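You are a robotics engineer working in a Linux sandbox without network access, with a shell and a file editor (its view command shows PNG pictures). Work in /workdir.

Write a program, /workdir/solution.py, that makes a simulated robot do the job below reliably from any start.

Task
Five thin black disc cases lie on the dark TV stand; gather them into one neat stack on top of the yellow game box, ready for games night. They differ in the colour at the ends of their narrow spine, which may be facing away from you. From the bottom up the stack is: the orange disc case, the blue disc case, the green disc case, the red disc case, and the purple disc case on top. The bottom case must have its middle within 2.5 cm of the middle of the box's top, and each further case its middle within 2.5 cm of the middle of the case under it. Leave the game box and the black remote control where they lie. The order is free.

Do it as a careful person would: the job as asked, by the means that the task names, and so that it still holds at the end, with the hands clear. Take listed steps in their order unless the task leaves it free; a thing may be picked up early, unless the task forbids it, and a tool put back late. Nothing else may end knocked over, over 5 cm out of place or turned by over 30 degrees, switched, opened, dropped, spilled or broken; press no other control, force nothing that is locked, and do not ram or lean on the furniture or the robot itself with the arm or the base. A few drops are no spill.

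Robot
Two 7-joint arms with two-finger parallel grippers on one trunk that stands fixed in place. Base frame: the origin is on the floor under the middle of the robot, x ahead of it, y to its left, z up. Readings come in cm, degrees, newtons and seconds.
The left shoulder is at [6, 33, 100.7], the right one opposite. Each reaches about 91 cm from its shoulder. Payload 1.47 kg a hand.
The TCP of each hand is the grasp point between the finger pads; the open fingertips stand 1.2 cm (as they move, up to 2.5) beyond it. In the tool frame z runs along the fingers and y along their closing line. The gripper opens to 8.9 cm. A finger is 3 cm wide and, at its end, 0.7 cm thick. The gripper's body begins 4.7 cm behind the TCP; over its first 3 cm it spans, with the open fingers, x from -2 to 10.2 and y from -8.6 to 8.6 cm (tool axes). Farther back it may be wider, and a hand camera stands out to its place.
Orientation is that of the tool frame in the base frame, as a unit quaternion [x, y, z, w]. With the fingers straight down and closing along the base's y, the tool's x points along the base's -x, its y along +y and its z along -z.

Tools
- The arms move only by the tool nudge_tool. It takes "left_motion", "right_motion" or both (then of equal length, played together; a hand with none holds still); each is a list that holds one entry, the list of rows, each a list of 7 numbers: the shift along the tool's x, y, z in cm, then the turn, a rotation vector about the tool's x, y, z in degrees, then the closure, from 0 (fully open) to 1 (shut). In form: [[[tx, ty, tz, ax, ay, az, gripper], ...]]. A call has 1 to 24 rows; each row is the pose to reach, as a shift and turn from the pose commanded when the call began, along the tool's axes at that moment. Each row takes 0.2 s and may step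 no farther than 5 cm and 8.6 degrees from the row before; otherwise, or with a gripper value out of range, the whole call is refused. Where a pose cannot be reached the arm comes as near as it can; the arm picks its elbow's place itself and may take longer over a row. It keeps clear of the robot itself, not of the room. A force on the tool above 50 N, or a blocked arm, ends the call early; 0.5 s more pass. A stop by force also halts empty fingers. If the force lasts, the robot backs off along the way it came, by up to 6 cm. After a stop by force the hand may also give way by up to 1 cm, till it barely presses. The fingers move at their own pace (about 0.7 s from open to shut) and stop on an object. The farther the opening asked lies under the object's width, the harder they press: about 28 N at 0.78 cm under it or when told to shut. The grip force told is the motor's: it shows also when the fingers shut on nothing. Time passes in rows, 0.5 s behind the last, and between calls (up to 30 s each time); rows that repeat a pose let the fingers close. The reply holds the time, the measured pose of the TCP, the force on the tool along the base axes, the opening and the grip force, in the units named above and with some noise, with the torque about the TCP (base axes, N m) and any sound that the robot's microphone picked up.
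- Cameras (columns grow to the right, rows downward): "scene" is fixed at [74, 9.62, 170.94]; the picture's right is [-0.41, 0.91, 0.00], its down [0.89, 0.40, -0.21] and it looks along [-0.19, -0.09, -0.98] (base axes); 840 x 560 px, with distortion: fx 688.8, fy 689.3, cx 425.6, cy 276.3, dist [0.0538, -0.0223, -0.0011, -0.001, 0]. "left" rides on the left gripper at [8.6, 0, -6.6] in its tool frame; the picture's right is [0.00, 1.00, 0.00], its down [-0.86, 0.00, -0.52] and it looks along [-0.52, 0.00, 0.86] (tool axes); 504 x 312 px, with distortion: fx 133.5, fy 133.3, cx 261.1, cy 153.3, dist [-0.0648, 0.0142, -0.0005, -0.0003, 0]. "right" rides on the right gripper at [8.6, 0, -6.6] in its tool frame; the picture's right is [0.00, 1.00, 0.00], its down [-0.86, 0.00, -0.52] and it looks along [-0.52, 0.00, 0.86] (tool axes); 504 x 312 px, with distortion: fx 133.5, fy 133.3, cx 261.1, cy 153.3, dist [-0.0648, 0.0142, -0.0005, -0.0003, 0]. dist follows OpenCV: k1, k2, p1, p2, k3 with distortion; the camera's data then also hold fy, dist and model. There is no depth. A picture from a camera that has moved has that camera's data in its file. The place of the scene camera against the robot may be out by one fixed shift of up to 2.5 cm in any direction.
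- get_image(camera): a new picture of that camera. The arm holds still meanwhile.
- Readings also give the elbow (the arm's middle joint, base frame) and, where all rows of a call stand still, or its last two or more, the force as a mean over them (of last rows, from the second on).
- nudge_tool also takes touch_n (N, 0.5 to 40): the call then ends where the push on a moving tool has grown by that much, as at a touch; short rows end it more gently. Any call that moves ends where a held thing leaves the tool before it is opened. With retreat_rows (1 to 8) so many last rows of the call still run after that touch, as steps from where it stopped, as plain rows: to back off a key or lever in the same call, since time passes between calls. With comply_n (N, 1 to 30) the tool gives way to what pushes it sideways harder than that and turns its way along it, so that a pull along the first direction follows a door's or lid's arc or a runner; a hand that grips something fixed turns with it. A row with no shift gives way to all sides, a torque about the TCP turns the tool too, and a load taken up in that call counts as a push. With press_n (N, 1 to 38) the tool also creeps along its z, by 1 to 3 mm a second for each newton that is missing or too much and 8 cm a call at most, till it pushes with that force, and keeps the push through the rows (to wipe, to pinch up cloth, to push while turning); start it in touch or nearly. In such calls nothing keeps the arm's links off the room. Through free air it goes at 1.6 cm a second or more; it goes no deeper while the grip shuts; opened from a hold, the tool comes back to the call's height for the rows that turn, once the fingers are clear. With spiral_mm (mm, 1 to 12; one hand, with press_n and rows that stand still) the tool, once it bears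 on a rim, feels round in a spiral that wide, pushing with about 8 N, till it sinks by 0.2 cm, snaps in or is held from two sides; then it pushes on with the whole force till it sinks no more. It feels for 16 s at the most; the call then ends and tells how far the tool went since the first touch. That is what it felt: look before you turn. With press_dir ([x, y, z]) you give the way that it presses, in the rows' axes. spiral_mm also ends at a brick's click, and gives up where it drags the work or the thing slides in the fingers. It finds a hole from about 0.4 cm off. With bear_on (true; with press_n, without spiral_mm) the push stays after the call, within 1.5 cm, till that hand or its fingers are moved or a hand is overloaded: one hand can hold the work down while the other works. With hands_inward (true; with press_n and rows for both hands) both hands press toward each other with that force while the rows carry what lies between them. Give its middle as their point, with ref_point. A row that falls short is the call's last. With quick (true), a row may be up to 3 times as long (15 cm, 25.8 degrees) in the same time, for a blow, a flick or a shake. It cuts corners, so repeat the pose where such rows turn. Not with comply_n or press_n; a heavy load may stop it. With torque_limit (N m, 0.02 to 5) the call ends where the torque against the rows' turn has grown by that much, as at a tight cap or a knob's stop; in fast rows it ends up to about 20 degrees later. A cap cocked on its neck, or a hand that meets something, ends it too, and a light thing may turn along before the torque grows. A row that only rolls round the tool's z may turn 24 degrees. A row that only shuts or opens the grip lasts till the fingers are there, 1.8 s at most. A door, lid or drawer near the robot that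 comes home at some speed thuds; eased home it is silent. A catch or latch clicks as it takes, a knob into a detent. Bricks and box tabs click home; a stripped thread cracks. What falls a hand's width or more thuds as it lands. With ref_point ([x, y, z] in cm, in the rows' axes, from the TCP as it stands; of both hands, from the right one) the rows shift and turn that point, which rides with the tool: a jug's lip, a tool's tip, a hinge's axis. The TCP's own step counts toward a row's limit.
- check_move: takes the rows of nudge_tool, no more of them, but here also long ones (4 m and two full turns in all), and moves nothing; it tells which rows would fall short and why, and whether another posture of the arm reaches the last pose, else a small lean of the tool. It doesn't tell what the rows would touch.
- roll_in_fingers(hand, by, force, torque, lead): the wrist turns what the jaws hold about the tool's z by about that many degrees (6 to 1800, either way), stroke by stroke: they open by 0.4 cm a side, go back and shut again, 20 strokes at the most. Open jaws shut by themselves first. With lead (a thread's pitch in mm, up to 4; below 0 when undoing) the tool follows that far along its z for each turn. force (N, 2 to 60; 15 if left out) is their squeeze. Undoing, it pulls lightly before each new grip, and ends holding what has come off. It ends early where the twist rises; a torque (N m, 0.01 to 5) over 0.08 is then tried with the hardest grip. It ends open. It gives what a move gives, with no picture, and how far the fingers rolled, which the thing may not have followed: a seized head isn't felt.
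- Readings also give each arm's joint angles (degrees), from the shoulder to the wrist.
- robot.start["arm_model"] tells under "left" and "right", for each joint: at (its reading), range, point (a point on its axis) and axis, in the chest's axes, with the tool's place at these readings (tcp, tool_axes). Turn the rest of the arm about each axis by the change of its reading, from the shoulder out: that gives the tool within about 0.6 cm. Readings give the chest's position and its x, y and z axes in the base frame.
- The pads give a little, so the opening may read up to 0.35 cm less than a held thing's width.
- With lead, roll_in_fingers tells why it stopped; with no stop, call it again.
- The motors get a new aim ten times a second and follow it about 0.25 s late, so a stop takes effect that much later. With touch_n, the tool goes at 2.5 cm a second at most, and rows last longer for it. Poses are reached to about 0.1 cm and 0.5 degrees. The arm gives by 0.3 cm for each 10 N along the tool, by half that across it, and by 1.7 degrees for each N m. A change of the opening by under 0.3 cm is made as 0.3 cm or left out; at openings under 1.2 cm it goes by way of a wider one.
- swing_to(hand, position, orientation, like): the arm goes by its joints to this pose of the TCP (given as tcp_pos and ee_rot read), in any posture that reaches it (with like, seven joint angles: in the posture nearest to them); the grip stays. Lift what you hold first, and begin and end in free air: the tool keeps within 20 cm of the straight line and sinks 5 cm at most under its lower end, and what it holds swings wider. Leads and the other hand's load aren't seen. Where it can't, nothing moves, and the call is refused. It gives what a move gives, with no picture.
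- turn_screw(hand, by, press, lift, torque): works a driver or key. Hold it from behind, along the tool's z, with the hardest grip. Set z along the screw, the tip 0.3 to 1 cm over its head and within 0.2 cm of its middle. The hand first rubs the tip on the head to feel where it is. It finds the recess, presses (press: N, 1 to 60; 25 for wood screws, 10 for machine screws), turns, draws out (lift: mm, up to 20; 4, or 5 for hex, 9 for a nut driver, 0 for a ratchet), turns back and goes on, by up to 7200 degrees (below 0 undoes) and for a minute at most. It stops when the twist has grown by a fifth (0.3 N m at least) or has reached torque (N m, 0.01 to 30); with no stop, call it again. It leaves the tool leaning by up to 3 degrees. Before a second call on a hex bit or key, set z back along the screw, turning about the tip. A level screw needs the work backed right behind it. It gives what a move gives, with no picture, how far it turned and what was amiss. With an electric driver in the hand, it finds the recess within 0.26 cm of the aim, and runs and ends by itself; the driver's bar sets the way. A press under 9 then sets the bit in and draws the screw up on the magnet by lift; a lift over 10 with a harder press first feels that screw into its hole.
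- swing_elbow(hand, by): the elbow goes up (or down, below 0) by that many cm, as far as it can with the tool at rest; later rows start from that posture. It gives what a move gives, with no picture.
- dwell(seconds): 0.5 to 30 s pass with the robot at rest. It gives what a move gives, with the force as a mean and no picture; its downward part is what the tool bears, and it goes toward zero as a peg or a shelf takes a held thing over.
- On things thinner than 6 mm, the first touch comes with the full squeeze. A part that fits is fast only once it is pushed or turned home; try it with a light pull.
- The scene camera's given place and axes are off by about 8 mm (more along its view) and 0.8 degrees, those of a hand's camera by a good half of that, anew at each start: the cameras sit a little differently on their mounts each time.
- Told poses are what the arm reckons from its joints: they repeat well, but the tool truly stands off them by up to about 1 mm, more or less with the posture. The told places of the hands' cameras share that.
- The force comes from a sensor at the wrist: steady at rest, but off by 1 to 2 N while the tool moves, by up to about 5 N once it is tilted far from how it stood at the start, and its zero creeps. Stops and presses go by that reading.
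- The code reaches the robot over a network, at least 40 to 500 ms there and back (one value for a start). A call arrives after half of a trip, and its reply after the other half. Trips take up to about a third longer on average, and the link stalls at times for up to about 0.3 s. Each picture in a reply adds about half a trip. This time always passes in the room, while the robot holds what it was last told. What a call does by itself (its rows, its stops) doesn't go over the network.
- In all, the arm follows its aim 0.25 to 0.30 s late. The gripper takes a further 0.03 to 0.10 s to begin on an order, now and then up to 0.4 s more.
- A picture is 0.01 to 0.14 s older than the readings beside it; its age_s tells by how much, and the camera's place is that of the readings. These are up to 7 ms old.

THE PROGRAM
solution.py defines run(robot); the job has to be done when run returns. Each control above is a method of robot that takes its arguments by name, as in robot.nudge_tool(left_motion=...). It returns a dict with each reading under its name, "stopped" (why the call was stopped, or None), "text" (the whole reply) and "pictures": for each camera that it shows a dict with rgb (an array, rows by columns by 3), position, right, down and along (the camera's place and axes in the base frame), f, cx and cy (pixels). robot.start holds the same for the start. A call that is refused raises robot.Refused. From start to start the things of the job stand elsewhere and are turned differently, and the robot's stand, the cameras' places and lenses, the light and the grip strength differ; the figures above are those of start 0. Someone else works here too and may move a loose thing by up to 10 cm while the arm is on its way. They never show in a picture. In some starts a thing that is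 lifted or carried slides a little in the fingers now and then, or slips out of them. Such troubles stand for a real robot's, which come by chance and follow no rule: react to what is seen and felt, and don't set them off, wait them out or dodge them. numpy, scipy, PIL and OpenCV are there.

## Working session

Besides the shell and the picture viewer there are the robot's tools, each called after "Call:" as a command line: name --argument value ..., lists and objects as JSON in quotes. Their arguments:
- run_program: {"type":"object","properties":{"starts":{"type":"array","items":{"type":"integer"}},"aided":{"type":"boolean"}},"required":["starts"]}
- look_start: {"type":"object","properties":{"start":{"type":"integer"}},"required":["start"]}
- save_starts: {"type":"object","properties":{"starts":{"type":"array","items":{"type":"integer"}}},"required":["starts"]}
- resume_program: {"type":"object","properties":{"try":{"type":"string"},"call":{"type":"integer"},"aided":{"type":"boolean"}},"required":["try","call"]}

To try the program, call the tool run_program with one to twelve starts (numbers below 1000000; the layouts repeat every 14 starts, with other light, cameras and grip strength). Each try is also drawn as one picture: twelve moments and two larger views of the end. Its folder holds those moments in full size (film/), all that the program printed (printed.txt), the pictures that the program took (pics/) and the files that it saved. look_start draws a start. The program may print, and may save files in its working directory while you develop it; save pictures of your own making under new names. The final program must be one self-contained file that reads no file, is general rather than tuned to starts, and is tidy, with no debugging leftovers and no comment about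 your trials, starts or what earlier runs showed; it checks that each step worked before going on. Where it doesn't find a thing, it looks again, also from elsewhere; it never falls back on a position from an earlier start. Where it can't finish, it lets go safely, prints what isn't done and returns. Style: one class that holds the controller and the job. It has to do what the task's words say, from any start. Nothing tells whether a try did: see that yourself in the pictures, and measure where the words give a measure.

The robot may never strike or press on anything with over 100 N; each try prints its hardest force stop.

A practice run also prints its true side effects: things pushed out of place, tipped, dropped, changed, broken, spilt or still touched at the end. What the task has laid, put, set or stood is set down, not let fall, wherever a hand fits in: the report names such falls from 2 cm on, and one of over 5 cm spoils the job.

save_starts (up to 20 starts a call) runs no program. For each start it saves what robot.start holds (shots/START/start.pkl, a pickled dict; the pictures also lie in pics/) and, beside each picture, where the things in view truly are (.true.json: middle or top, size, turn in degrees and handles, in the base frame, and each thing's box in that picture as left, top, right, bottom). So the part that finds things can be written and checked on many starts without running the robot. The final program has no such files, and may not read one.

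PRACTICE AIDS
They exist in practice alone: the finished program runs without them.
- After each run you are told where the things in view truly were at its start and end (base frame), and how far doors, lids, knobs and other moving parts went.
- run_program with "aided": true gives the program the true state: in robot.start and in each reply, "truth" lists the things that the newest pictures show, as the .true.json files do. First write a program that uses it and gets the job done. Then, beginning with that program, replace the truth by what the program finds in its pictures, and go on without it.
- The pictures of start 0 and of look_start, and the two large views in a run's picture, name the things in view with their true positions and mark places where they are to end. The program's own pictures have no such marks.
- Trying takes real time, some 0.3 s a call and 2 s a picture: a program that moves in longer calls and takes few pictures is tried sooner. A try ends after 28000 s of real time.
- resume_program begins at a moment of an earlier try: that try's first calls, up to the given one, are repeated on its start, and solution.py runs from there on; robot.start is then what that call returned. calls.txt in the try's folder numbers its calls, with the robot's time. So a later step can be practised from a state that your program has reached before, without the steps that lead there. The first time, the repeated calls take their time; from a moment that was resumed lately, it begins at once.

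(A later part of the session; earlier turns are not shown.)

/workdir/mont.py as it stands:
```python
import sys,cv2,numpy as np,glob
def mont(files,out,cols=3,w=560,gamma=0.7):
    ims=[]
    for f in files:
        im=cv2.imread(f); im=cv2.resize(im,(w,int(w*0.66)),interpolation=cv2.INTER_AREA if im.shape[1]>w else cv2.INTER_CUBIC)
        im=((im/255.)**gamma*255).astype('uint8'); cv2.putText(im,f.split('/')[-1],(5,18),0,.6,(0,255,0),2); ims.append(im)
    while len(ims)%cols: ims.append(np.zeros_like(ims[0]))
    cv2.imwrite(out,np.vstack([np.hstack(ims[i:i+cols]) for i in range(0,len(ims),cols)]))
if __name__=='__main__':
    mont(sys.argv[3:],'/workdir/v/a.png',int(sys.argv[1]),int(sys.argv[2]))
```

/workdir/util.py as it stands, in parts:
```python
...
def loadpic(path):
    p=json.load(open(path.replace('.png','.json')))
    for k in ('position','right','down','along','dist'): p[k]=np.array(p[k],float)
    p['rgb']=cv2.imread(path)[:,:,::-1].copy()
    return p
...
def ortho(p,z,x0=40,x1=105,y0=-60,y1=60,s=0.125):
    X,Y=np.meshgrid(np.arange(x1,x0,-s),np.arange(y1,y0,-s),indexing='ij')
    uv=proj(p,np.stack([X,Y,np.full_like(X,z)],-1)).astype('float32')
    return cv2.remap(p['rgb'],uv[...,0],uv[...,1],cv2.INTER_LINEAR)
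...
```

View /workdir/v/a.png

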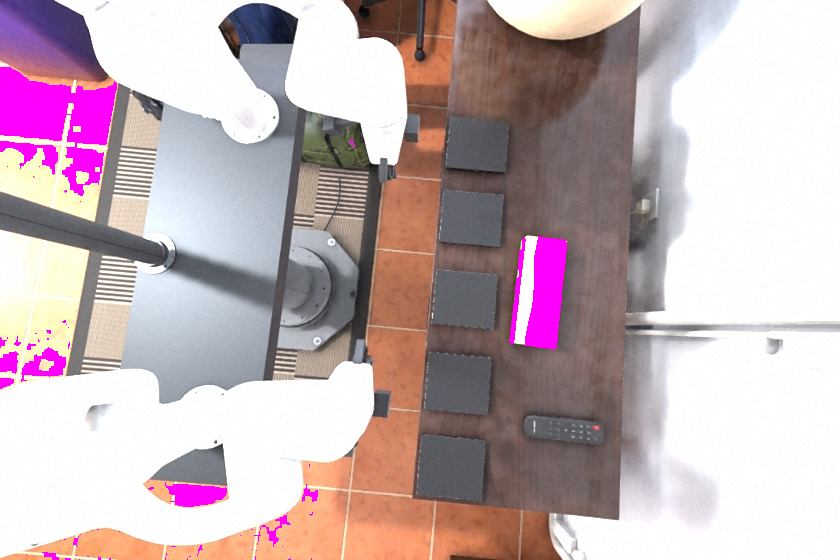

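```bash
cd /workdir && grep -n "" runs/013_start49/log.txt | grep -v "box (" | sed -n '/Centring the orange/,$p' | head -24 | cut -c1-170; echo ...; grep -n "" runs/013_start49/log.txt | grep -v "box (" | sed -n '/Hook misplace green/,$p' | head -75 | cut -c1-150
```

```text
92:Centring the orange case.
93:  swing left [55.    9.49 89.66] [-11.6, 9.0, 44.3, 135.8, -120.6, 37.0, 137.8]
94:  109 l [85.88 10.5  82.54] e0.10 [-0.3, -0.4, -0.1] gap 6.2  
95:  110 l [86.01 10.42 80.59] e0.12 [0.0, -0.4, 0.1] gap 6.2  
96:  114 l [86.04 10.42 76.31] e0.60 [-0.7, -0.9, 7.9] gap 6.24  
97:Setback: the orange case is not on the stack.
98:  116 l [85.99 10.33 76.42] e0.15 [-1.8, -1.2, 8.2] gap 4.48  
99:  117 l [85.89 10.45 80.86] e0.78 [-0.5, 0.0, -0.4] gap 4.44  
100:  119 l [48.47 10.45 86.58] e0.13 [0.1, -0.7, 0.0] gap 4.44  
103:    find scene 1.05+1.00[ 58.3 -30.1  -0.2] 1.05+0.92[ 58.3 -12.3   0.1] 1.04+0.83[58.5 43.1 -0.1] 1.03+1.00[58.5 25.3 -0.2] 1.01+0.50[88.8 13.8  2.8] 0.45+0.14[ 73.7
104:  swing left [39.01 40.01 92.7 ] [-74.4, -22.3, 40.0, 142.6, -135.0, -41.6, 114.8]
107:    find scene 1.06+0.89[ 58.4 -12.3  -0.2] 1.05+0.83[58.5 43.1 -0.3] 1.05+1.00[ 58.3 -30.1  -0.3] 1.02+0.92[58.5 25.3  0. ] 1.02+0.61[88.8 13.9  2.8] 0.45+0.14[ 73.8
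108:  swing left [44.97  9.57 89.68] [-67.1, 32.9, 107.9, 146.9, -92.4, 51.2, 105.3]
109:  129 l [66.07 12.01 89.55] e0.11 [0.0, -0.4, 0.2] gap 8.88  
110:  131 l [44.95  9.48 89.63] e0.10 [0.0, -0.2, -0.1] gap 8.88  
111:    find left 0.74+0.72[89.9 12.6 89.2] 0.53+0.33[100.6  26.6 -94.8] 0.52+0.42[100.1  -1.8  88.7]
112:    TRACK orange True [89.89 12.64 89.18] true [87.9 12.7 73.3] err [ 1.99 -0.06]
113:  swing left [55.04 10.01 89.67] [-63.9, -63.0, 102.3, 137.7, 23.5, 4.2, 57.9]
114:  137 l [87.83 12.69 82.56] e0.10 [-0.3, -0.5, -0.1] gap 6.2  
115:  141 l [87.92 12.55 76.28] e0.77 [-0.1, -0.9, 1.1] gap 6.2 stopped in row 8 (left hand): the force on the tool changed  
116:  142 l [87.97 12.6  76.28] e0.21 [0.3, -1.3, 2.6] gap 6.2  
117:  148 l [51.9  11.83 76.28] e0.05 [-0.1, -0.2, 0.4] gap 6.2  
118:  149 l [51.92 11.84 78.3 ] e0.03 [0.0, -0.4, 0.5] gap 6.2  
119:  150 l [44.31 10.64 86.07] e0.06 [0.0, -0.3, 0.1] gap 6.2  
...
313:Hook misplace green
314:  394 r [54.37  6.51 78.61] e0.12 [0.3, 0.4, 0.1] gap 1.4  
317:    find scene 1.00+1.00[88.   8.9 -1.2]
318:    TRACK blue True [88.03  8.94 -1.19] true [87.9  9.2 73.3] err [ 0.13 -0.26]
319:    find scene 0.89+0.94[60.7  6.3  0.2]
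320:    TRACK green True [60.74  6.33  0.18] true [60.2  6.6 78.3] err [ 0.54 -0.27]
321:  398 r [79.11  6.56 78.63] e0.12 [0.2, 0.3, 0.0] gap 1.4  
322:    find scene 0.72+0.92[85.2  6.4 -1. ]
323:    TRACK green True [85.23  6.38 -0.99] true [85.   6.6 78.4] err [ 0.23 -0.22]
324:  400 r [79.11  6.73 77.44] e0.38 [0.9, 0.8, 1.4] gap 1.4 stopped in row 6 (right hand): the force on the tool changed  
325:  401 r [79.22  6.7  77.77] e0.35 [1.7, 0.7, 3.8] gap 3.52  
326:  403 r [79.06  6.64 77.01] e0.18 [-0.2, 0.2, 3.2] gap 3.56 stopped in row 4 (right hand): the force on the tool changed  
327:  404 r [79.04  6.65 77.11] e0.10 [-0.6, 0.1, 2.8] gap 3.56  
328:  405 r [73.83  6.64 77.06] e0.05 [-0.4, 0.4, 1.5] gap 3.52  
329:  406 r [73.86  6.65 77.59] e0.04 [0.6, 0.5, 0.9] gap 3.52  
330:  407 r [73.8   6.74 77.58] e0.11 [0.2, 0.6, 0.8] gap 1.4  
331:Setback: the green case has come back with the fingers.
332:  408 r [73.77  6.75 78.58] e0.03 [0.5, 0.2, -0.2] gap 1.4  
333:  411 r [ 46.9  -12.24  78.59] e0.04 [0.5, 0.6, 0.0] gap 1.4  
334:  415 r [ 46.93 -12.21  68.24] e0.11 [0.2, 0.6, 0.2] gap 1.4  
335:  417 r [ 46.93 -12.23  68.24] e0.02 [0.3, 0.4, 0.7] gap 4.4  
336:  418 r [ 43.84 -12.2   69.1 ] e0.11 [0.5, 0.4, 0.9] gap 4.4  
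337:  419 r [ 43.92 -12.25  81.69] e0.12 [0.1, 0.3, 1.4] gap 4.4  
338:  420 r [ 43.8  -12.29  86.54] e0.13 [0.2, 0.4, 0.6] gap 4.4  
341:    find scene 1.05+0.86[58.3 43.1 -0.6] 1.04+1.00[ 58.3 -30.1  -0.2] 0.97+0.97[ 53.4 -11.9   2.9] 0.83+0.50[83.9 11.4  0.9] 0.54+0.53[89.9 10.2 -
342:    find scene 0.88+1.00[83.1  9.2  0.8]
343:    TRACK blue True [83.05  9.2   0.83] true [82.8  9.6 74.7] err [ 0.25 -0.4 ]
344:Centring the blue case.
345:  swing right [ 39.   -39.98  92.6 ] [-75.2, -22.6, 41.0, 142.5, -135.2, -41.7, 115.2]
346:Chk left [55.04  7.28 89.58] [103.8, 41.8, -62.6, 141.8, 33.7, -23.8, 25.4] left hand would fall short: row 3, 4 (row 3: the arm is stretched; sho
347:Chk left [55.06  7.29 89.61] [103.8, 41.7, -62.6, 141.8, 33.6, -23.8, 25.4] left hand would fall short: row 3, 4 (row 3: the arm is stretched; sho
348:  swing left [55.06  7.29 89.61] [103.8, 41.7, -62.6, 141.8, 33.6, -23.8, 25.4]
349:  434 l [84.54  8.03 83.07] e0.26 [0.2, 0.3, -0.4] gap 6.2  
350:  435 l [84.68  7.78 81.91] e0.07 [0.2, 0.2, -0.2] gap 6.2  
351:  439 l [84.67  7.88 77.78] e0.66 [0.2, 0.2, 0.3] gap 6.2 stopped in row 16 (left hand): the force on the tool changed  
352:  440 l [84.7   7.84 77.77] e0.20 [0.9, 0.0, 2.6] gap 6.2  
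353:  442 l [89.27  5.96 77.72] e2.74 [-0.6, 0.0, 2.8] gap 6.24  
354:Setback: the left hand fell short of [91.9  5.1 77.8].
355:  443 l [89.31  5.94 77.85] e0.14 [0.2, -0.5, 4.6] gap 4.44  
356:  444 l [89.3   5.97 81.46] e0.16 [-0.1, 0.0, 0.0] gap 4.44  
357:  448 l [48.48  5.77 86.67] e0.18 [0.1, 0.2, -0.2] gap 4.44  
360:    find scene 1.06+0.81[58.5 43.1 -0.1] 1.05+1.00[ 58.3 -30.1  -0.2] 0.97+0.97[ 53.4 -11.9   3.1] 0.81+0.61[89.9  9.5 87.4] 0.45+0.14[ 73.7 -43.7
361:    find scene 1.00+0.75[87.7  7.5  0.6]
362:    TRACK blue True [87.7   7.46  0.59] true [87.4  7.8 74.7] err [ 0.3  -0.34]
363:  swing left [38.92 39.9  92.64] [93.3, 28.3, -131.6, 144.2, -126.8, -46.8, 106.6]
366:    find scene 1.05+1.00[ 58.3 -30.1  -0.2] 1.04+0.83[58.6 43.1 -0.2] 1.00+0.97[ 53.4 -11.9   3. ] 0.81+0.67[89.9  9.5 87.3] 0.45+0.14[ 73.8 -43.7
367:    find scene 0.99+0.75[87.7  7.4  0.3]
368:    TRACK blue True [87.7   7.45  0.28] true [87.4  7.8 74.7] err [ 0.3  -0.35]
369:  swing left [45.04  5.23 89.63] [88.5, -5.1, -47.9, 141.9, -74.8, 29.1, 103.8]
370:  459 l [66.02  6.54 89.68] e0.06 [0.2, -0.2, -0.1] gap 8.88  
371:  461 l [44.94  5.36 89.57] e0.14 [0.3, 0.5, -0.2] gap 8.88  
372:    find left 0.58+0.42[90.1  9.5 89.4] 0.52+0.39[100.3  -6.5 -89.7] 0.50+0.28[100.5  28.4  89.8]
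373:    TRACK green False [85.48  6.55  0.18] true [87.4  7.8 74.7] err [-1.92 -1.25]
374:  swing left [45.05 17.29 89.63] [68.3, -22.6, -46.2, 154.9, -90.7, 28.0, 99.2]
375:  466 l [65.93 21.37 89.64] e0.20 [0.3, 0.4, -0.3] gap 8.88  
376:  468 l [45.02 17.27 89.6 ] e0.04 [0.1, 0.4, -0.3] gap 8.88  
377:    find left 0.70+0.50[ 90.2   4.9 -88.5] 0.51+0.42[100.3 -10.  -90.5] 0.50+0.28[100.4  27.3  89.9]
378:    TRACK green True [ 90.19   4.94 -88.5 ] true [87.4  7.8 74.7] err [ 2.79 -2.86]
379:Chk left [55.01  3.98 89.6 ] [57.7, 11.7, -26.3, 127.3, -154.8, 18.3, 166.4] left hand would fall short: row 2, 3, 4 (row 2: the arm is stretched;
380:Chk left [55.    3.97 89.61] [57.7, 11.7, -26.3, 127.3, -154.8, 18.3, 166.4] left hand would fall short: row 2, 3, 4 (row 2: the arm is stretched;
381:  swing left [55.    3.97 89.61] [57.7, 11.7, -26.3, 127.3, -154.8, 18.3, 166.4]
382:  477 l [88.25  5.06 82.66] e0.14 [0.0, 1.0, 0.2] gap 6.2  
383:  481 l [88.18  4.86 77.75] e2.23 [-0.1, 0.8, 1.1] gap 6.2 stopped in row 7 (left hand): the force on the tool changed  
384:  482 l [88.18  4.79 77.73] e0.19 [0.3, 0.6, 2.6] gap 6.2  
385:  484 l [88.09  2.12 77.69] e19.60 [1.0, 0.5, 3.2] gap 6.2  
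386:Setback: the left hand fell short of [ 88.7 -17.5  77.7].
387:  485 l [88.11  2.07 77.84] e0.16 [0.4, 0.2, 4.7] gap 4.44  
388:  486 l [88.09  2.12 81.33] e0.29 [0.2, 0.1, 0.8] gap 4.4  
389:  489 l [48.5   1.87 86.58] e0.21 [0.1, 0.4, 0.0] gap 4.4  
392:    find scene 1.05+1.00[ 58.3 -30.1  -0.3] 1.05+0.89[58.5 43.1 -0.4] 1.00+0.97[ 53.4 -11.9   2.9] 0.76+0.47[87.6  5.7  2.8] 0.45+0.14[ 73.7 -43.7
393:    find scene 0.89+0.97[87.4  4.6  2.9]
394:    TRACK blue True [87.38  4.6   2.94] true [87.2  4.9 74.7] err [ 0.18 -0.3 ]
395:Centring the blue case.
396:  swing left [54.98  3.64 89.54] [106.6, 47.0, -61.8, 135.5, 44.3, -18.2, 20.3]
397:  495 l [86.78  5.55 82.99] e0.08 [0.1, 0.1, 0.4] gap 6.2  
```

Call:
save_starts --starts '[1000,1001,1002,1003,1004,1005,1006,1007,1008,1009,1010,1011,1012,1013,1014,1015,1016,1017,1018,1019]'

```text
shots/1000: start.pkl, pics/000_scene.true.json, pics/000_right.true.json, pics/000_left.true.json
shots/1001: start.pkl, pics/000_scene.true.json, pics/000_right.true.json, pics/000_left.true.json
shots/1002: start.pkl, pics/000_scene.true.json, pics/000_right.true.json, pics/000_left.true.json
shots/1003: start.pkl, pics/000_scene.true.json, pics/000_right.true.json, pics/000_left.true.json
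shots/1004: start.pkl, pics/000_scene.true.json, pics/000_right.true.json, pics/000_left.true.json
shots/1005: start.pkl, pics/000_scene.true.json, pics/000_right.true.json, pics/000_left.true.json
shots/1006: start.pkl, pics/000_scene.true.json, pics/000_right.true.json, pics/000_left.true.json
shots/1007: start.pkl, pics/000_scene.true.json, pics/000_right.true.json, pics/000_left.true.json
shots/1008: start.pkl, pics/000_scene.true.json, pics/000_right.true.json, pics/000_left.true.json
shots/1009: start.pkl, pics/000_scene.true.json, pics/000_right.true.json, pics/000_left.true.json
shots/1010: start.pkl, pics/000_scene.true.json, pics/000_right.true.json, pics/000_left.true.json
shots/1011: start.pkl, pics/000_scene.true.json, pics/000_right.true.json, pics/000_left.true.json
shots/1012: start.pkl, pics/000_scene.true.json, pics/000_right.true.json, pics/000_left.true.json
shots/1013: start.pkl, pics/000_scene.true.json, pics/000_right.true.json, pics/000_left.true.json
shots/1014: start.pkl, pics/000_scene.true.json, pics/000_right.true.json, pics/000_left.true.json
shots/1015: start.pkl, pics/000_scene.true.json, pics/000_right.true.json, pics/000_left.true.json
shots/1016: start.pkl, pics/000_scene.true.json, pics/000_right.true.json, pics/000_left.true.json
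shots/1017: start.pkl, pics/000_scene.true.json, pics/000_right.true.json, pics/000_left.true.json
shots/1018: start.pkl, pics/000_scene.true.json, pics/000_right.true.json, pics/000_left.true.json
shots/1019: start.pkl, pics/000_scene.true.json, pics/000_right.true.json, pics/000_left.true.json
```

Call:
save_starts --starts '[1020,1021,1022,1023,1024,1025,1026,1027,1028,1029,1030,1031,1032,1033,1034,1035,1036,1037,1038,1039]'

```text
shots/1020: start.pkl, pics/000_scene.true.json, pics/000_right.true.json, pics/000_left.true.json
shots/1021: start.pkl, pics/000_scene.true.json, pics/000_right.true.json, pics/000_left.true.json
shots/1022: start.pkl, pics/000_scene.true.json, pics/000_right.true.json, pics/000_left.true.json
shots/1023: start.pkl, pics/000_scene.true.json, pics/000_right.true.json, pics/000_left.true.json
shots/1024: start.pkl, pics/000_scene.true.json, pics/000_right.true.json, pics/000_left.true.json
shots/1025: start.pkl, pics/000_scene.true.json, pics/000_right.true.json, pics/000_left.true.json
shots/1026: start.pkl, pics/000_scene.true.json, pics/000_right.true.json, pics/000_left.true.json
shots/1027: start.pkl, pics/000_scene.true.json, pics/000_right.true.json, pics/000_left.true.json
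shots/1028: start.pkl, pics/000_scene.true.json, pics/000_right.true.json, pics/000_left.true.json
shots/1029: start.pkl, pics/000_scene.true.json, pics/000_right.true.json, pics/000_left.true.json
shots/1030: start.pkl, pics/000_scene.true.json, pics/000_right.true.json, pics/000_left.true.json
shots/1031: start.pkl, pics/000_scene.true.json, pics/000_right.true.json, pics/000_left.true.json
shots/1032: start.pkl, pics/000_scene.true.json, pics/000_right.true.json, pics/000_left.true.json
shots/1033: start.pkl, pics/000_scene.true.json, pics/000_right.true.json, pics/000_left.true.json
shots/1034: start.pkl, pics/000_scene.true.json, pics/000_right.true.json, pics/000_left.true.json
shots/1035: start.pkl, pics/000_scene.true.json, pics/000_right.true.json, pics/000_left.true.json
shots/1036: start.pkl, pics/000_scene.true.json, pics/000_right.true.json, pics/000_left.true.json
shots/1037: start.pkl, pics/000_scene.true.json, pics/000_right.true.json, pics/000_left.true.json
shots/1038: start.pkl, pics/000_scene.true.json, pics/000_right.true.json, pics/000_left.true.json
shots/1039: start.pkl, pics/000_scene.true.json, pics/000_right.true.json, pics/000_left.true.json
```

```bash
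cd /workdir && grep -n "" runs/013_start16/log.txt | grep -v "box (" | sed -n '/Hook drop C blue/,$p' | head -95 | cut -c1-165; ls runs/013_start16/pics/*scene.png | head -30 | xargs -n1 basename | tr '\n' ' '
```

```text
113:Hook drop C blue [65.32  3.26 77.12]
114:  129 l [65.29  3.22 77.17] e0.07 [0.4, 0.0, 0.3] gap 8.87  
115:  130 l [65.28  3.23 77.17] e0.01 [0.3, 0.1, 0.1] gap 8.87  
116:  131 l [65.27  3.22 77.12] e0.05 [0.2, 0.1, 0.1] gap 1.4  
117:Setback: the blue case slipped out of the fingers.
118:  132 l [65.26  3.2  78.14] e0.03 [0.3, 0.4, -0.6] gap 1.4  
119:  135 l [46.78 20.8  78.06] e0.09 [0.0, 0.2, -0.6] gap 1.4  
120:  139 l [46.78 20.62 68.32] e0.12 [0.2, 0.1, -0.6] gap 1.4  
121:  141 l [46.78 20.63 68.31] e0.01 [0.2, 0.1, 0.3] gap 4.4  
122:  142 l [43.78 20.68 69.06] e0.07 [0.3, 0.2, 0.0] gap 4.4  
123:  144 l [43.7  20.73 81.63] e0.10 [0.1, 0.0, -0.1] gap 4.4  
124:  145 l [43.85 20.7  86.63] e0.08 [0.4, 0.6, 0.2] gap 4.4  
127:    find scene 1.11+1.00[ 57.8 -35.2  -0.3] 1.09+1.00[ 57.9 -17.1  -0.5] 1.04+1.00[53.2 20.7 -0.3] 1.02+0.50[76.2  1.  -1.4] 1.01+0.89[58.2 38.6 -0.3] 0.46+0.17[
128:    find scene 1.03+1.00[75.5  3.  -1. ]
129:    TRACK orange True [75.54  3.02 -1.03] true [75.6  3.  73.3] err [-0.06  0.02]
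130:  swing left [50.82 14.41 85.65] [59.1, 17.0, -18.0, 152.3, -136.9, 73.0, -94.0]
131:  149 l [43.31 20.72 75.26] e0.09 [0.2, 0.1, 0.3] gap 4.4  
132:  150 l [43.35 20.6  69.13] e0.06 [0.1, 0.5, 0.1] gap 4.4  
133:    find scene 0.99+0.94[53.2 20.7 -0.4]
134:    TRACK blue True [53.15 20.65 -0.36] true [52.9 20.6 68.3] err [0.25 0.05]
135:    votes [0.   1.39 0.   0.   0.  ]
136:  152 l [45.75 20.67 68.73] e0.07 [0.3, 0.3, 0.2] gap 4.4  
137:  154 l [46.93 20.75 68.3 ] e0.15 [0.3, 0.3, 0.1] gap 4.4  
138:  156 l [46.95 20.75 68.33] e0.04 [1.0, 0.4, 1.7] gap 1.4  
139:  157 l [46.78 20.67 75.22] e0.10 [0.2, 0.3, -0.5] gap 1.4  
140:  160 l [53.16  3.2  77.29] e0.17 [0.3, 0.2, -0.3] gap 1.4  
143:    find scene 1.02+1.00[75.5  3.  -0.9]
144:    TRACK orange True [75.54  3.03 -0.89] true [75.6  3.  73.3] err [-0.06  0.03]
145:    find scene 0.90+0.94[59.2  3.3  0.6]
146:    TRACK blue True [59.25  3.25  0.65] true [59.1  3.1 76.9] err [0.15 0.15]
147:  163 l [65.32  3.28 77.03] e0.14 [0.2, 0.1, -0.8] gap 1.4  
148:    find scene 0.78+0.97[71.3  3.3  0.7]
149:    TRACK blue True [71.26  3.32  0.74] true [71.3  3.3 76.6] err [-0.04  0.02]
150:  165 l [65.25  3.32 75.75] e0.11 [0.3, 0.2, -0.6] gap 1.4  
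151:  166 l [65.26  3.31 75.75] e0.01 [0.5, 0.1, -0.1] gap 3.53  
152:  167 l [65.27  3.28 75.04] e0.03 [0.4, 0.3, 0.3] gap 3.53  
153:  169 l [60.07  3.32 75.04] e0.04 [0.5, 0.5, 0.2] gap 3.53  
154:  170 l [59.98  3.34 75.5 ] e0.10 [-0.1, 0.3, 0.1] gap 3.53  
155:  171 l [59.98  3.31 75.51] e0.03 [0.5, 0.4, 0.2] gap 0.0  
156:  172 l [59.97  3.34 75.44] e0.05 [0.7, 0.4, 0.2] gap 0.0  
157:  175 l [66.11  3.45 75.31] e0.14 [0.6, 0.2, 0.1] gap 0.0  
158:  176 l [60.04  3.46 78.45] e0.16 [0.4, 0.3, 0.1] gap 0.0  
159:  178 l [47.15 13.39 85.49] e0.12 [0.3, 0.3, 0.3] gap 0.0  
160:The blue case is on the stack.
163:    find scene 1.11+0.89[ 57.8 -35.1  -0.2] 1.09+1.00[ 57.9 -17.1  -0.5] 1.02+0.89[58.3 38.6 -0.4] 0.88+0.50[75.5  1.3 -0.7] 0.46+0.17[101.7 -24.   -0.5] 0.43+0.
164:    find scene 0.99+1.00[75.6  3.1 -1.4]
165:    TRACK blue True [75.64  3.11 -1.41] true [75.7  3.1 74.7] err [-0.06  0.01]
166:  swing left [38.99 39.99 92.64] [92.5, 28.5, -130.9, 144.1, -126.5, -47.1, 106.3]
167:  swing right [ 45.   -13.64  89.57] [-7.5, 12.6, 52.8, 122.5, 134.6, -39.6, -103.5]
168:  189 r [ 59.42 -17.07  82.62] e0.05 [-0.2, 0.4, 0.2] gap 6.2  
169:  193 r [ 59.31 -17.03  75.5 ] e0.09 [-0.3, 0.3, 0.4] gap 6.2  
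170:    find right 0.81+0.81[ 57.9 -17.2   0.2]
171:    TRACK green True [ 57.91 -17.19   0.17] true [ 58.  -17.3  68.3] err [-0.09  0.11]
172:  197 r [ 59.4  -17.05  71.45] e0.74 [-0.6, 0.3, 1.2] gap 6.2 stopped in row 16 (right hand): the force on the tool changed  
173:  198 r [ 59.41 -17.05  71.44] e0.19 [0.7, 0.7, 3.6] gap 6.2  
174:  199 r [ 54.47 -17.15  71.42] e0.10 [0.4, 0.1, 3.6] gap 6.2  
175:  200 r [ 54.4  -17.15  73.26] e0.17 [-0.1, 0.3, 0.3] gap 6.2  
176:  202 r [ 50.05 -17.2   86.15] e0.10 [-0.3, 0.2, 0.4] gap 6.2  
177:    find right 0.94+0.97[ 52.9 -17.   -0.1]
178:    TRACK green True [ 52.92 -17.02  -0.12] true [ 53.  -17.2  68.3] err [-0.08  0.18]
179:  203 r [ 50.04 -17.17  86.13] e0.04 [-0.4, 0.5, 0.2] gap 6.2  
180:  204 r [ 48.02 -17.21  86.61] e0.04 [0.1, 0.5, 0.5] gap 6.2  
181:  swing right [ 50.59 -11.92  85.61] [52.4, 17.6, -8.2, 149.9, -133.7, 74.2, -97.5]
182:  212 r [ 43.06 -16.97  75.3 ] e0.05 [-0.3, 1.3, 0.0] gap 4.5  
183:  213 r [ 43.13 -17.07  69.06] e0.09 [-0.4, 1.0, 0.1] gap 4.5  
184:    find scene 1.00+1.00[ 53.1 -17.   -0.5]
185:    TRACK green True [ 53.07 -17.    -0.52] true [ 53.  -17.2  68.3] err [0.07 0.2 ]
186:    votes [0.   0.   1.31 0.   0.  ]
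187:  215 r [ 45.56 -17.02  68.75] e0.09 [-0.7, 0.7, 0.3] gap 4.5  
188:  216 r [ 46.72 -16.96  68.28] e0.10 [-0.4, 1.5, -0.1] gap 4.5  
189:  218 r [ 46.73 -16.98  68.26] e0.03 [-0.5, 1.2, -0.1] gap 1.4  
190:  219 r [ 46.62 -17.05  75.3 ] e0.05 [-0.5, 1.0, -0.6] gap 1.4  
191:  222 r [53.27  3.41 78.72] e0.17 [-0.7, 0.8, -0.9] gap 1.4  
194:    find scene 1.01+1.00[75.7  3.1 -1.7]
195:    TRACK blue True [75.66  3.14 -1.75] true [75.7  3.1 74.7] err [-0.04  0.04]
196:    find scene 0.95+0.97[59.6  3.3  1. ]
197:    TRACK green True [59.57  3.26  1.  ] true [59.5  3.1 78.4] err [0.07 0.16]
198:  224 r [65.37  3.43 78.51] e0.06 [-0.8, 0.8, -1.1] gap 1.4  
199:    find scene 0.83+0.97[71.6  3.2  0.7]
200:    TRACK green True [71.63  3.22  0.68] true [71.6  3.2 78.2] err [0.03 0.02]
201:  226 r [65.36  3.47 77.07] e0.01 [-0.8, 1.1, -0.6] gap 1.4  
202:  227 r [65.37  3.48 77.08] e0.02 [-0.6, 1.2, -0.2] gap 3.53  
203:  228 r [65.37  3.48 76.4 ] e0.02 [-0.8, 1.0, 0.0] gap 3.53  
204:  230 r [60.18  3.49 76.4 ] e0.01 [-0.8, 1.1, 0.1] gap 3.53  
205:  231 r [60.17  3.5  76.85] e0.05 [-0.8, 1.2, 0.1] gap 3.53  
206:  232 r [60.1   3.45 76.87] e0.09 [-0.6, 1.2, 0.0] gap 0.0  
207:  233 r [60.1   3.36 76.83] e0.04 [-0.3, 0.8, 0.2] gap 0.0  
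208:  236 r [66.11  3.25 76.76] e0.11 [-0.7, 0.8, -0.4] gap 0.0  
209:  237 r [60.04  3.23 79.75] e0.07 [-0.6, 0.8, -0.3] gap 0.0  
210:  239 r [47.19 -6.71 85.6 ] e0.07 [-0.2, 0.8, -0.1] gap 0.0  
211:The green case is on the stack.
214:    find scene 1.10+0.92[ 57.8 -35.1  -0.2] 1.03+0.92[58.3 38.6 -0.3] 0.82+0.72[74.7  0.8 89.4] 0.46+0.17[101.7 -24.   -0.5] 0.44+0.36[ 64.7 -35.3  -2.7] 0.41+0.
215:    find scene 1.00+1.00[75.6  3.  -1.1]
216:    TRACK green True [75.62  3.   -1.14] true [75.6  3.  73.3] err [ 0.02 -0.  ]
217:  swing right [ 44.98 -28.12  89.62] [95.3, 29.7, -106.8, 136.5, -124.3, -38.8, 131.5]
000_scene.png 003_scene.png 025_scene.png 047_scene.png 055_scene.png 057_scene.png 071_scene.png 093_scene.png 101_scene.png 115_scene.png 120_scene.png 128_scene.png 130_scene.png 142_scene.png 164_scene.png 171_scene.png 173_scene.png 185_scene.png 205_scene.png 212_scene.png 225_scene.png 227_scene.png 260_scene.png 293_scene.png 299_scene.png 304_scene.png 311_scene.png 313_scene.png 324_scene.png 326_scene.png 
```

```bash
cd /workdir && grep -n "" runs/013_start16/log.txt | grep -v "box (" | sed -n '/Hook drop C red/,$p' | head -42 | cut -c1-165; python3 mont.py 2 700 runs/013_start16/pics/{225,227,260,293}_scene.png
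```

```text
249:Hook drop C red [65.44  3.34 79.89]
250:  284 r [65.47  3.38 79.89] e0.05 [-0.8, 1.4, -0.5] gap 8.87  
251:  285 r [65.46  3.38 79.88] e0.01 [-0.8, 1.6, -0.4] gap 8.87  
252:  287 r [65.45  3.37 79.84] e0.04 [-0.8, 1.2, -0.2] gap 1.4  
253:Setback: the red case slipped out of the fingers.
254:  288 r [65.42  3.43 80.87] e0.07 [-0.5, 1.2, -1.1] gap 1.4  
255:  291 r [ 46.7  -35.21  80.64] e0.23 [-1.1, 1.1, -1.0] gap 1.4  
256:  297 r [ 46.83 -35.08  68.34] e0.09 [-0.8, 1.0, -1.0] gap 1.4  
257:  298 r [ 46.83 -35.08  68.34] e0.00 [-0.6, 1.1, 0.0] gap 4.4  
258:  299 r [ 43.75 -35.12  69.12] e0.09 [-0.4, 0.9, -0.2] gap 4.4  
259:  301 r [ 43.74 -35.11  81.66] e0.05 [-0.7, 0.9, -0.1] gap 4.4  
260:  302 r [ 43.74 -34.99  86.57] e0.04 [-0.3, 0.8, 0.0] gap 4.4  
263:    find scene 1.08+0.92[ 53.4 -35.   -0.3] 1.04+0.89[58.3 38.6 -0.3] 0.82+0.72[ 74.8   0.8 -90.5] 0.46+0.33[ 60.3 -35.2  -2.5] 0.46+0.17[101.7 -24.   -0.5] 0.41
264:    find scene 1.04+0.97[75.6  3.  -0.9]
265:    TRACK green True [75.64  3.   -0.88] true [75.7  3.  76.1] err [-0.06 -0.  ]
266:  swing right [ 39.02 -40.03  92.65] [92.6, 27.8, -130.9, 143.7, -127.1, -47.0, 107.0]
269:    find scene 1.10+0.92[ 53.4 -34.9  -0.4] 1.03+0.89[58.3 38.6 -0.2] 0.82+0.75[74.7  0.8 89.1] 0.46+0.17[101.7 -24.5  -0.6] 0.43+0.36[ 60.3 -35.2  -2.7] 0.41+0.
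270:    find scene 1.01+0.97[75.7  3.  -0.8]
271:    TRACK green True [75.66  3.01 -0.76] true [75.7  3.  76.1] err [-0.04  0.01]
272:  swing left [44.96  2.6  89.66] [92.6, -0.8, -49.1, 138.7, -70.5, 28.7, 103.5]
273:  313 l [66.06  3.46 89.42] e0.24 [0.4, 0.3, -0.3] gap 8.87  
274:  315 l [44.93  2.66 89.78] e0.18 [0.4, 0.3, 0.1] gap 8.87  
275:    find left 0.65+0.50[75.2  1.8 89.2] 0.52+0.50[ 81.5   3.8 -89.8] 0.43+0.19[84.  22.8 67.4]
276:    TRACK red False [71.86  3.32  0.34] true [75.6  3.  73.3] err [-3.74  0.32]
277:  swing left [44.99 14.7  89.56] [68.5, -18.0, -42.0, 152.7, -87.4, 26.8, 101.3]
278:  319 l [65.99 18.23 89.59] e0.10 [0.2, 0.1, 0.1] gap 8.87  
279:  321 l [44.99 14.71 89.68] e0.09 [0.5, 0.2, -0.3] gap 8.87  
280:    find left 0.66+0.39[76.1 -3.9 -0.6] 0.55+0.47[ 57.4 -19.7  89.8] 0.46+0.19[82.6 22.  67.8]
281:    TRACK red False [71.86  3.32  0.34] true [75.6  3.  73.3] err [-3.74  0.32]
282:  swing left [38.98 40.04 92.68] [92.4, 28.1, -131.0, 143.9, -126.6, -47.2, 106.2]
283:  swing right [44.96 -9.3  89.65] [87.2, -13.0, -51.2, 146.9, -82.7, 31.2, 104.6]
284:  328 r [ 66.04 -11.65  89.49] e0.13 [0.0, 1.1, -0.2] gap 8.83  
285:  330 r [44.95 -9.45 89.59] e0.12 [0.0, 0.5, -0.1] gap 8.83  
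286:    find right 0.68+0.47[74.8  6.7 89.5] 0.55+0.50[81.   8.7 90.7] 0.54+0.50[58.1 23.  -1. ]
287:    TRACK red True [74.83  6.66 89.46] true [75.7  3.  76.1] err [-0.87  3.66]
288:  swing right [ 38.95 -39.99  92.6 ] [92.5, 28.7, -131.1, 144.4, -126.1, -47.1, 105.9]
289:  swing left [55.01  5.34 89.55] [117.9, 73.2, -78.2, 128.7, 40.6, 15.2, 48.1]
290:  339 l [72.81  6.61 82.7 ] e0.11 [0.5, 0.0, 0.3] gap 6.2  
291:  342 l [72.87  6.65 79.13] e3.62 [0.1, 0.5, 0.9] gap 6.2 stopped in row 6 (left hand): the force on the tool changed  
292:  342 l [72.87  6.63 79.11] e0.18 [1.2, 0.1, 2.8] gap 6.2  
293:  347 l [69.32 25.92 78.96] e0.15 [0.3, 0.3, -0.1] gap 6.2  
294:  350 l [51.54 25.86 79.01] e0.08 [0.7, 0.4, 0.1] gap 6.2  
```

```bash
cd /workdir && grep -n "" runs/013_start49/log.txt | grep -v "box (" | sed -n '/^395:/,$p' | head -48 | cut -c1-150; python3 - <<'E'
import sys; sys.path.insert(0,'/workdir')
from util import *
import glob
fs=sorted(glob.glob('/workdir/runs/013_start49/pics/*scene.png'))
ims=[cv2.resize(ortho(loadpic(f),75.4,74,102,-8,24,0.08)[...,::-1],None,fx=1,fy=1) for f in (fs[-26],fs[-24],fs[-22],fs[-1])]
cv2.imwrite('/workdir/v/a.png',np.hstack(ims))
E
```

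```text
395:Centring the blue case.
396:  swing left [54.98  3.64 89.54] [106.6, 47.0, -61.8, 135.5, 44.3, -18.2, 20.3]
397:  495 l [86.78  5.55 82.99] e0.08 [0.1, 0.1, 0.4] gap 6.2  
398:  496 l [86.81  5.59 81.89] e0.06 [0.0, 0.3, -0.2] gap 6.2  
399:  500 l [86.92  5.51 77.75] e0.64 [-0.1, 0.3, 1.2] gap 6.2 stopped in row 16 (left hand): the force on the tool changed  
400:  501 l [86.87  5.53 77.73] e0.19 [-0.9, 0.8, 3.2] gap 6.2  
401:  502 l [89.7   7.32 77.72] e0.08 [-0.7, 0.1, 3.5] gap 6.24  
402:  503 l [89.64  7.62 79.23] e0.58 [-0.1, 1.4, -0.7] gap 6.2  
403:  504 l [81.26  6.26 86.48] e0.42 [0.0, 0.0, -0.1] gap 6.2  
404:  505 l [81.26  6.33 86.4 ] e0.11 [0.0, 0.2, 0.0] gap 6.2  
405:  508 l [48.49  6.2  86.6 ] e0.07 [-0.1, 0.1, -0.2] gap 6.2  
408:    find scene 1.06+0.83[58.3 43.1 -0.5] 1.05+1.00[ 58.3 -30.1  -0.3] 1.00+1.00[ 53.4 -11.9   3. ] 0.69+0.53[ 90.    8.4 -86.4] 0.45+0.14[ 73.7 -4
409:    find scene 0.73+0.89[90.3  6.5  4.1]
410:    TRACK blue True [90.28  6.53  4.08] true [90.1  6.8 74.7] err [ 0.18 -0.27]
411:Centring the blue case.
412:  swing left [54.99  5.15 89.58] [54.9, 11.3, -18.1, 129.9, -109.2, 33.0, 138.1]
413:  518 l [88.32  6.48 83.11] e0.20 [0.0, 0.2, -0.2] gap 6.2  
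414:  519 l [88.27  6.45 82.04] e0.13 [-0.1, 0.0, -0.2] gap 6.2  
415:  523 l [88.32  6.51 77.74] e0.62 [-0.1, 0.2, 1.2] gap 6.2 stopped in row 17 (left hand): the force on the tool changed  
416:  524 l [88.3   6.56 77.71] e0.18 [0.4, 0.4, 2.6] gap 6.2  
417:  524 l [88.24  6.64 77.74] e0.03 [0.7, 0.1, 3.2] gap 6.2  
418:  525 l [88.17  6.65 79.45] e0.30 [0.1, 0.3, 0.3] gap 6.2  
419:  527 l [81.22  6.48 86.02] e0.10 [0.1, 0.2, 0.1] gap 6.2  
420:  528 l [81.23  6.47 86.04] e0.02 [0.0, 0.2, 0.2] gap 6.2  
421:  531 l [48.52  6.44 86.61] e0.08 [-0.3, 0.1, -0.1] gap 6.2  
424:    find scene 1.05+1.00[ 58.3 -30.1  -0.1] 1.05+0.92[58.4 43.1 -0.4] 1.01+0.97[ 53.4 -11.9   3. ] 0.68+0.44[ 89.7   8.3 -87. ] 0.45+0.14[ 73.8 -4
425:    find scene 0.73+0.83[89.9  6.5  3. ]
426:    TRACK blue True [89.93  6.53  3.04] true [89.9  6.8 74.7] err [ 0.03 -0.27]
427:Centring the blue case.
428:  swing left [55.07  5.22 89.6 ] [54.6, 11.3, -17.9, 130.0, -110.1, 33.0, 138.5]
429:  536 l [88.14  6.3  83.34] e0.47 [0.3, -0.1, 1.6] gap 6.2  
430:  538 l [87.95  6.61 81.52] e0.43 [0.0, 0.3, 0.0] gap 6.2  
431:  541 l [88.18  6.5  77.75] e0.64 [0.1, 0.0, 1.3] gap 6.2 stopped in row 15 (left hand): the force on the tool changed  
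432:  542 l [88.21  6.47 77.73] e0.18 [0.3, 0.1, 1.8] gap 6.2  
433:  543 l [88.39  6.48 77.71] e0.12 [-0.2, -0.2, 2.7] gap 6.2  
434:  544 l [88.4   6.5  79.49] e0.22 [0.5, 0.2, 0.4] gap 6.2  
435:  546 l [81.2   6.51 86.07] e0.07 [-0.1, 0.0, -0.3] gap 6.2  
436:  547 l [81.24  6.51 86.14] e0.08 [0.0, 0.1, -0.1] gap 6.2  
437:  550 l [48.42  6.47 86.6 ] e0.06 [0.2, 0.0, -0.2] gap 6.2  
440:    find scene 1.05+0.97[ 58.3 -30.1  -0.2] 1.05+0.89[58.5 43.1 -0.5] 1.01+1.00[ 53.4 -11.9   2.9] 0.71+0.50[ 89.8   8.3 -88.2] 0.45+0.14[ 73.8 -4
441:    find scene 0.73+0.86[90.   6.5  2.5]
442:    TRACK blue True [89.98  6.53  2.53] true [89.9  6.9 74.7] err [ 0.08 -0.37]
443:Centring the blue case.
444:  swing left [55.05  5.19 89.62] [51.0, 10.8, -14.7, 130.2, -112.5, 32.3, 139.1]
445:  556 l [88.06  6.26 83.  ] e0.26 [0.2, 0.1, 0.1] gap 6.2  
446:  558 l [88.04  6.54 81.79] e0.15 [0.1, 0.1, 0.1] gap 6.2  
447:  562 l [88.19  6.48 77.73] e0.62 [0.0, 0.2, 0.8] gap 6.2 stopped in row 16 (left hand): the force on the tool changed  
448:  562 l [88.18  6.52 77.71] e0.18 [-0.9, 0.4, 3.3] gap 6.2  
```

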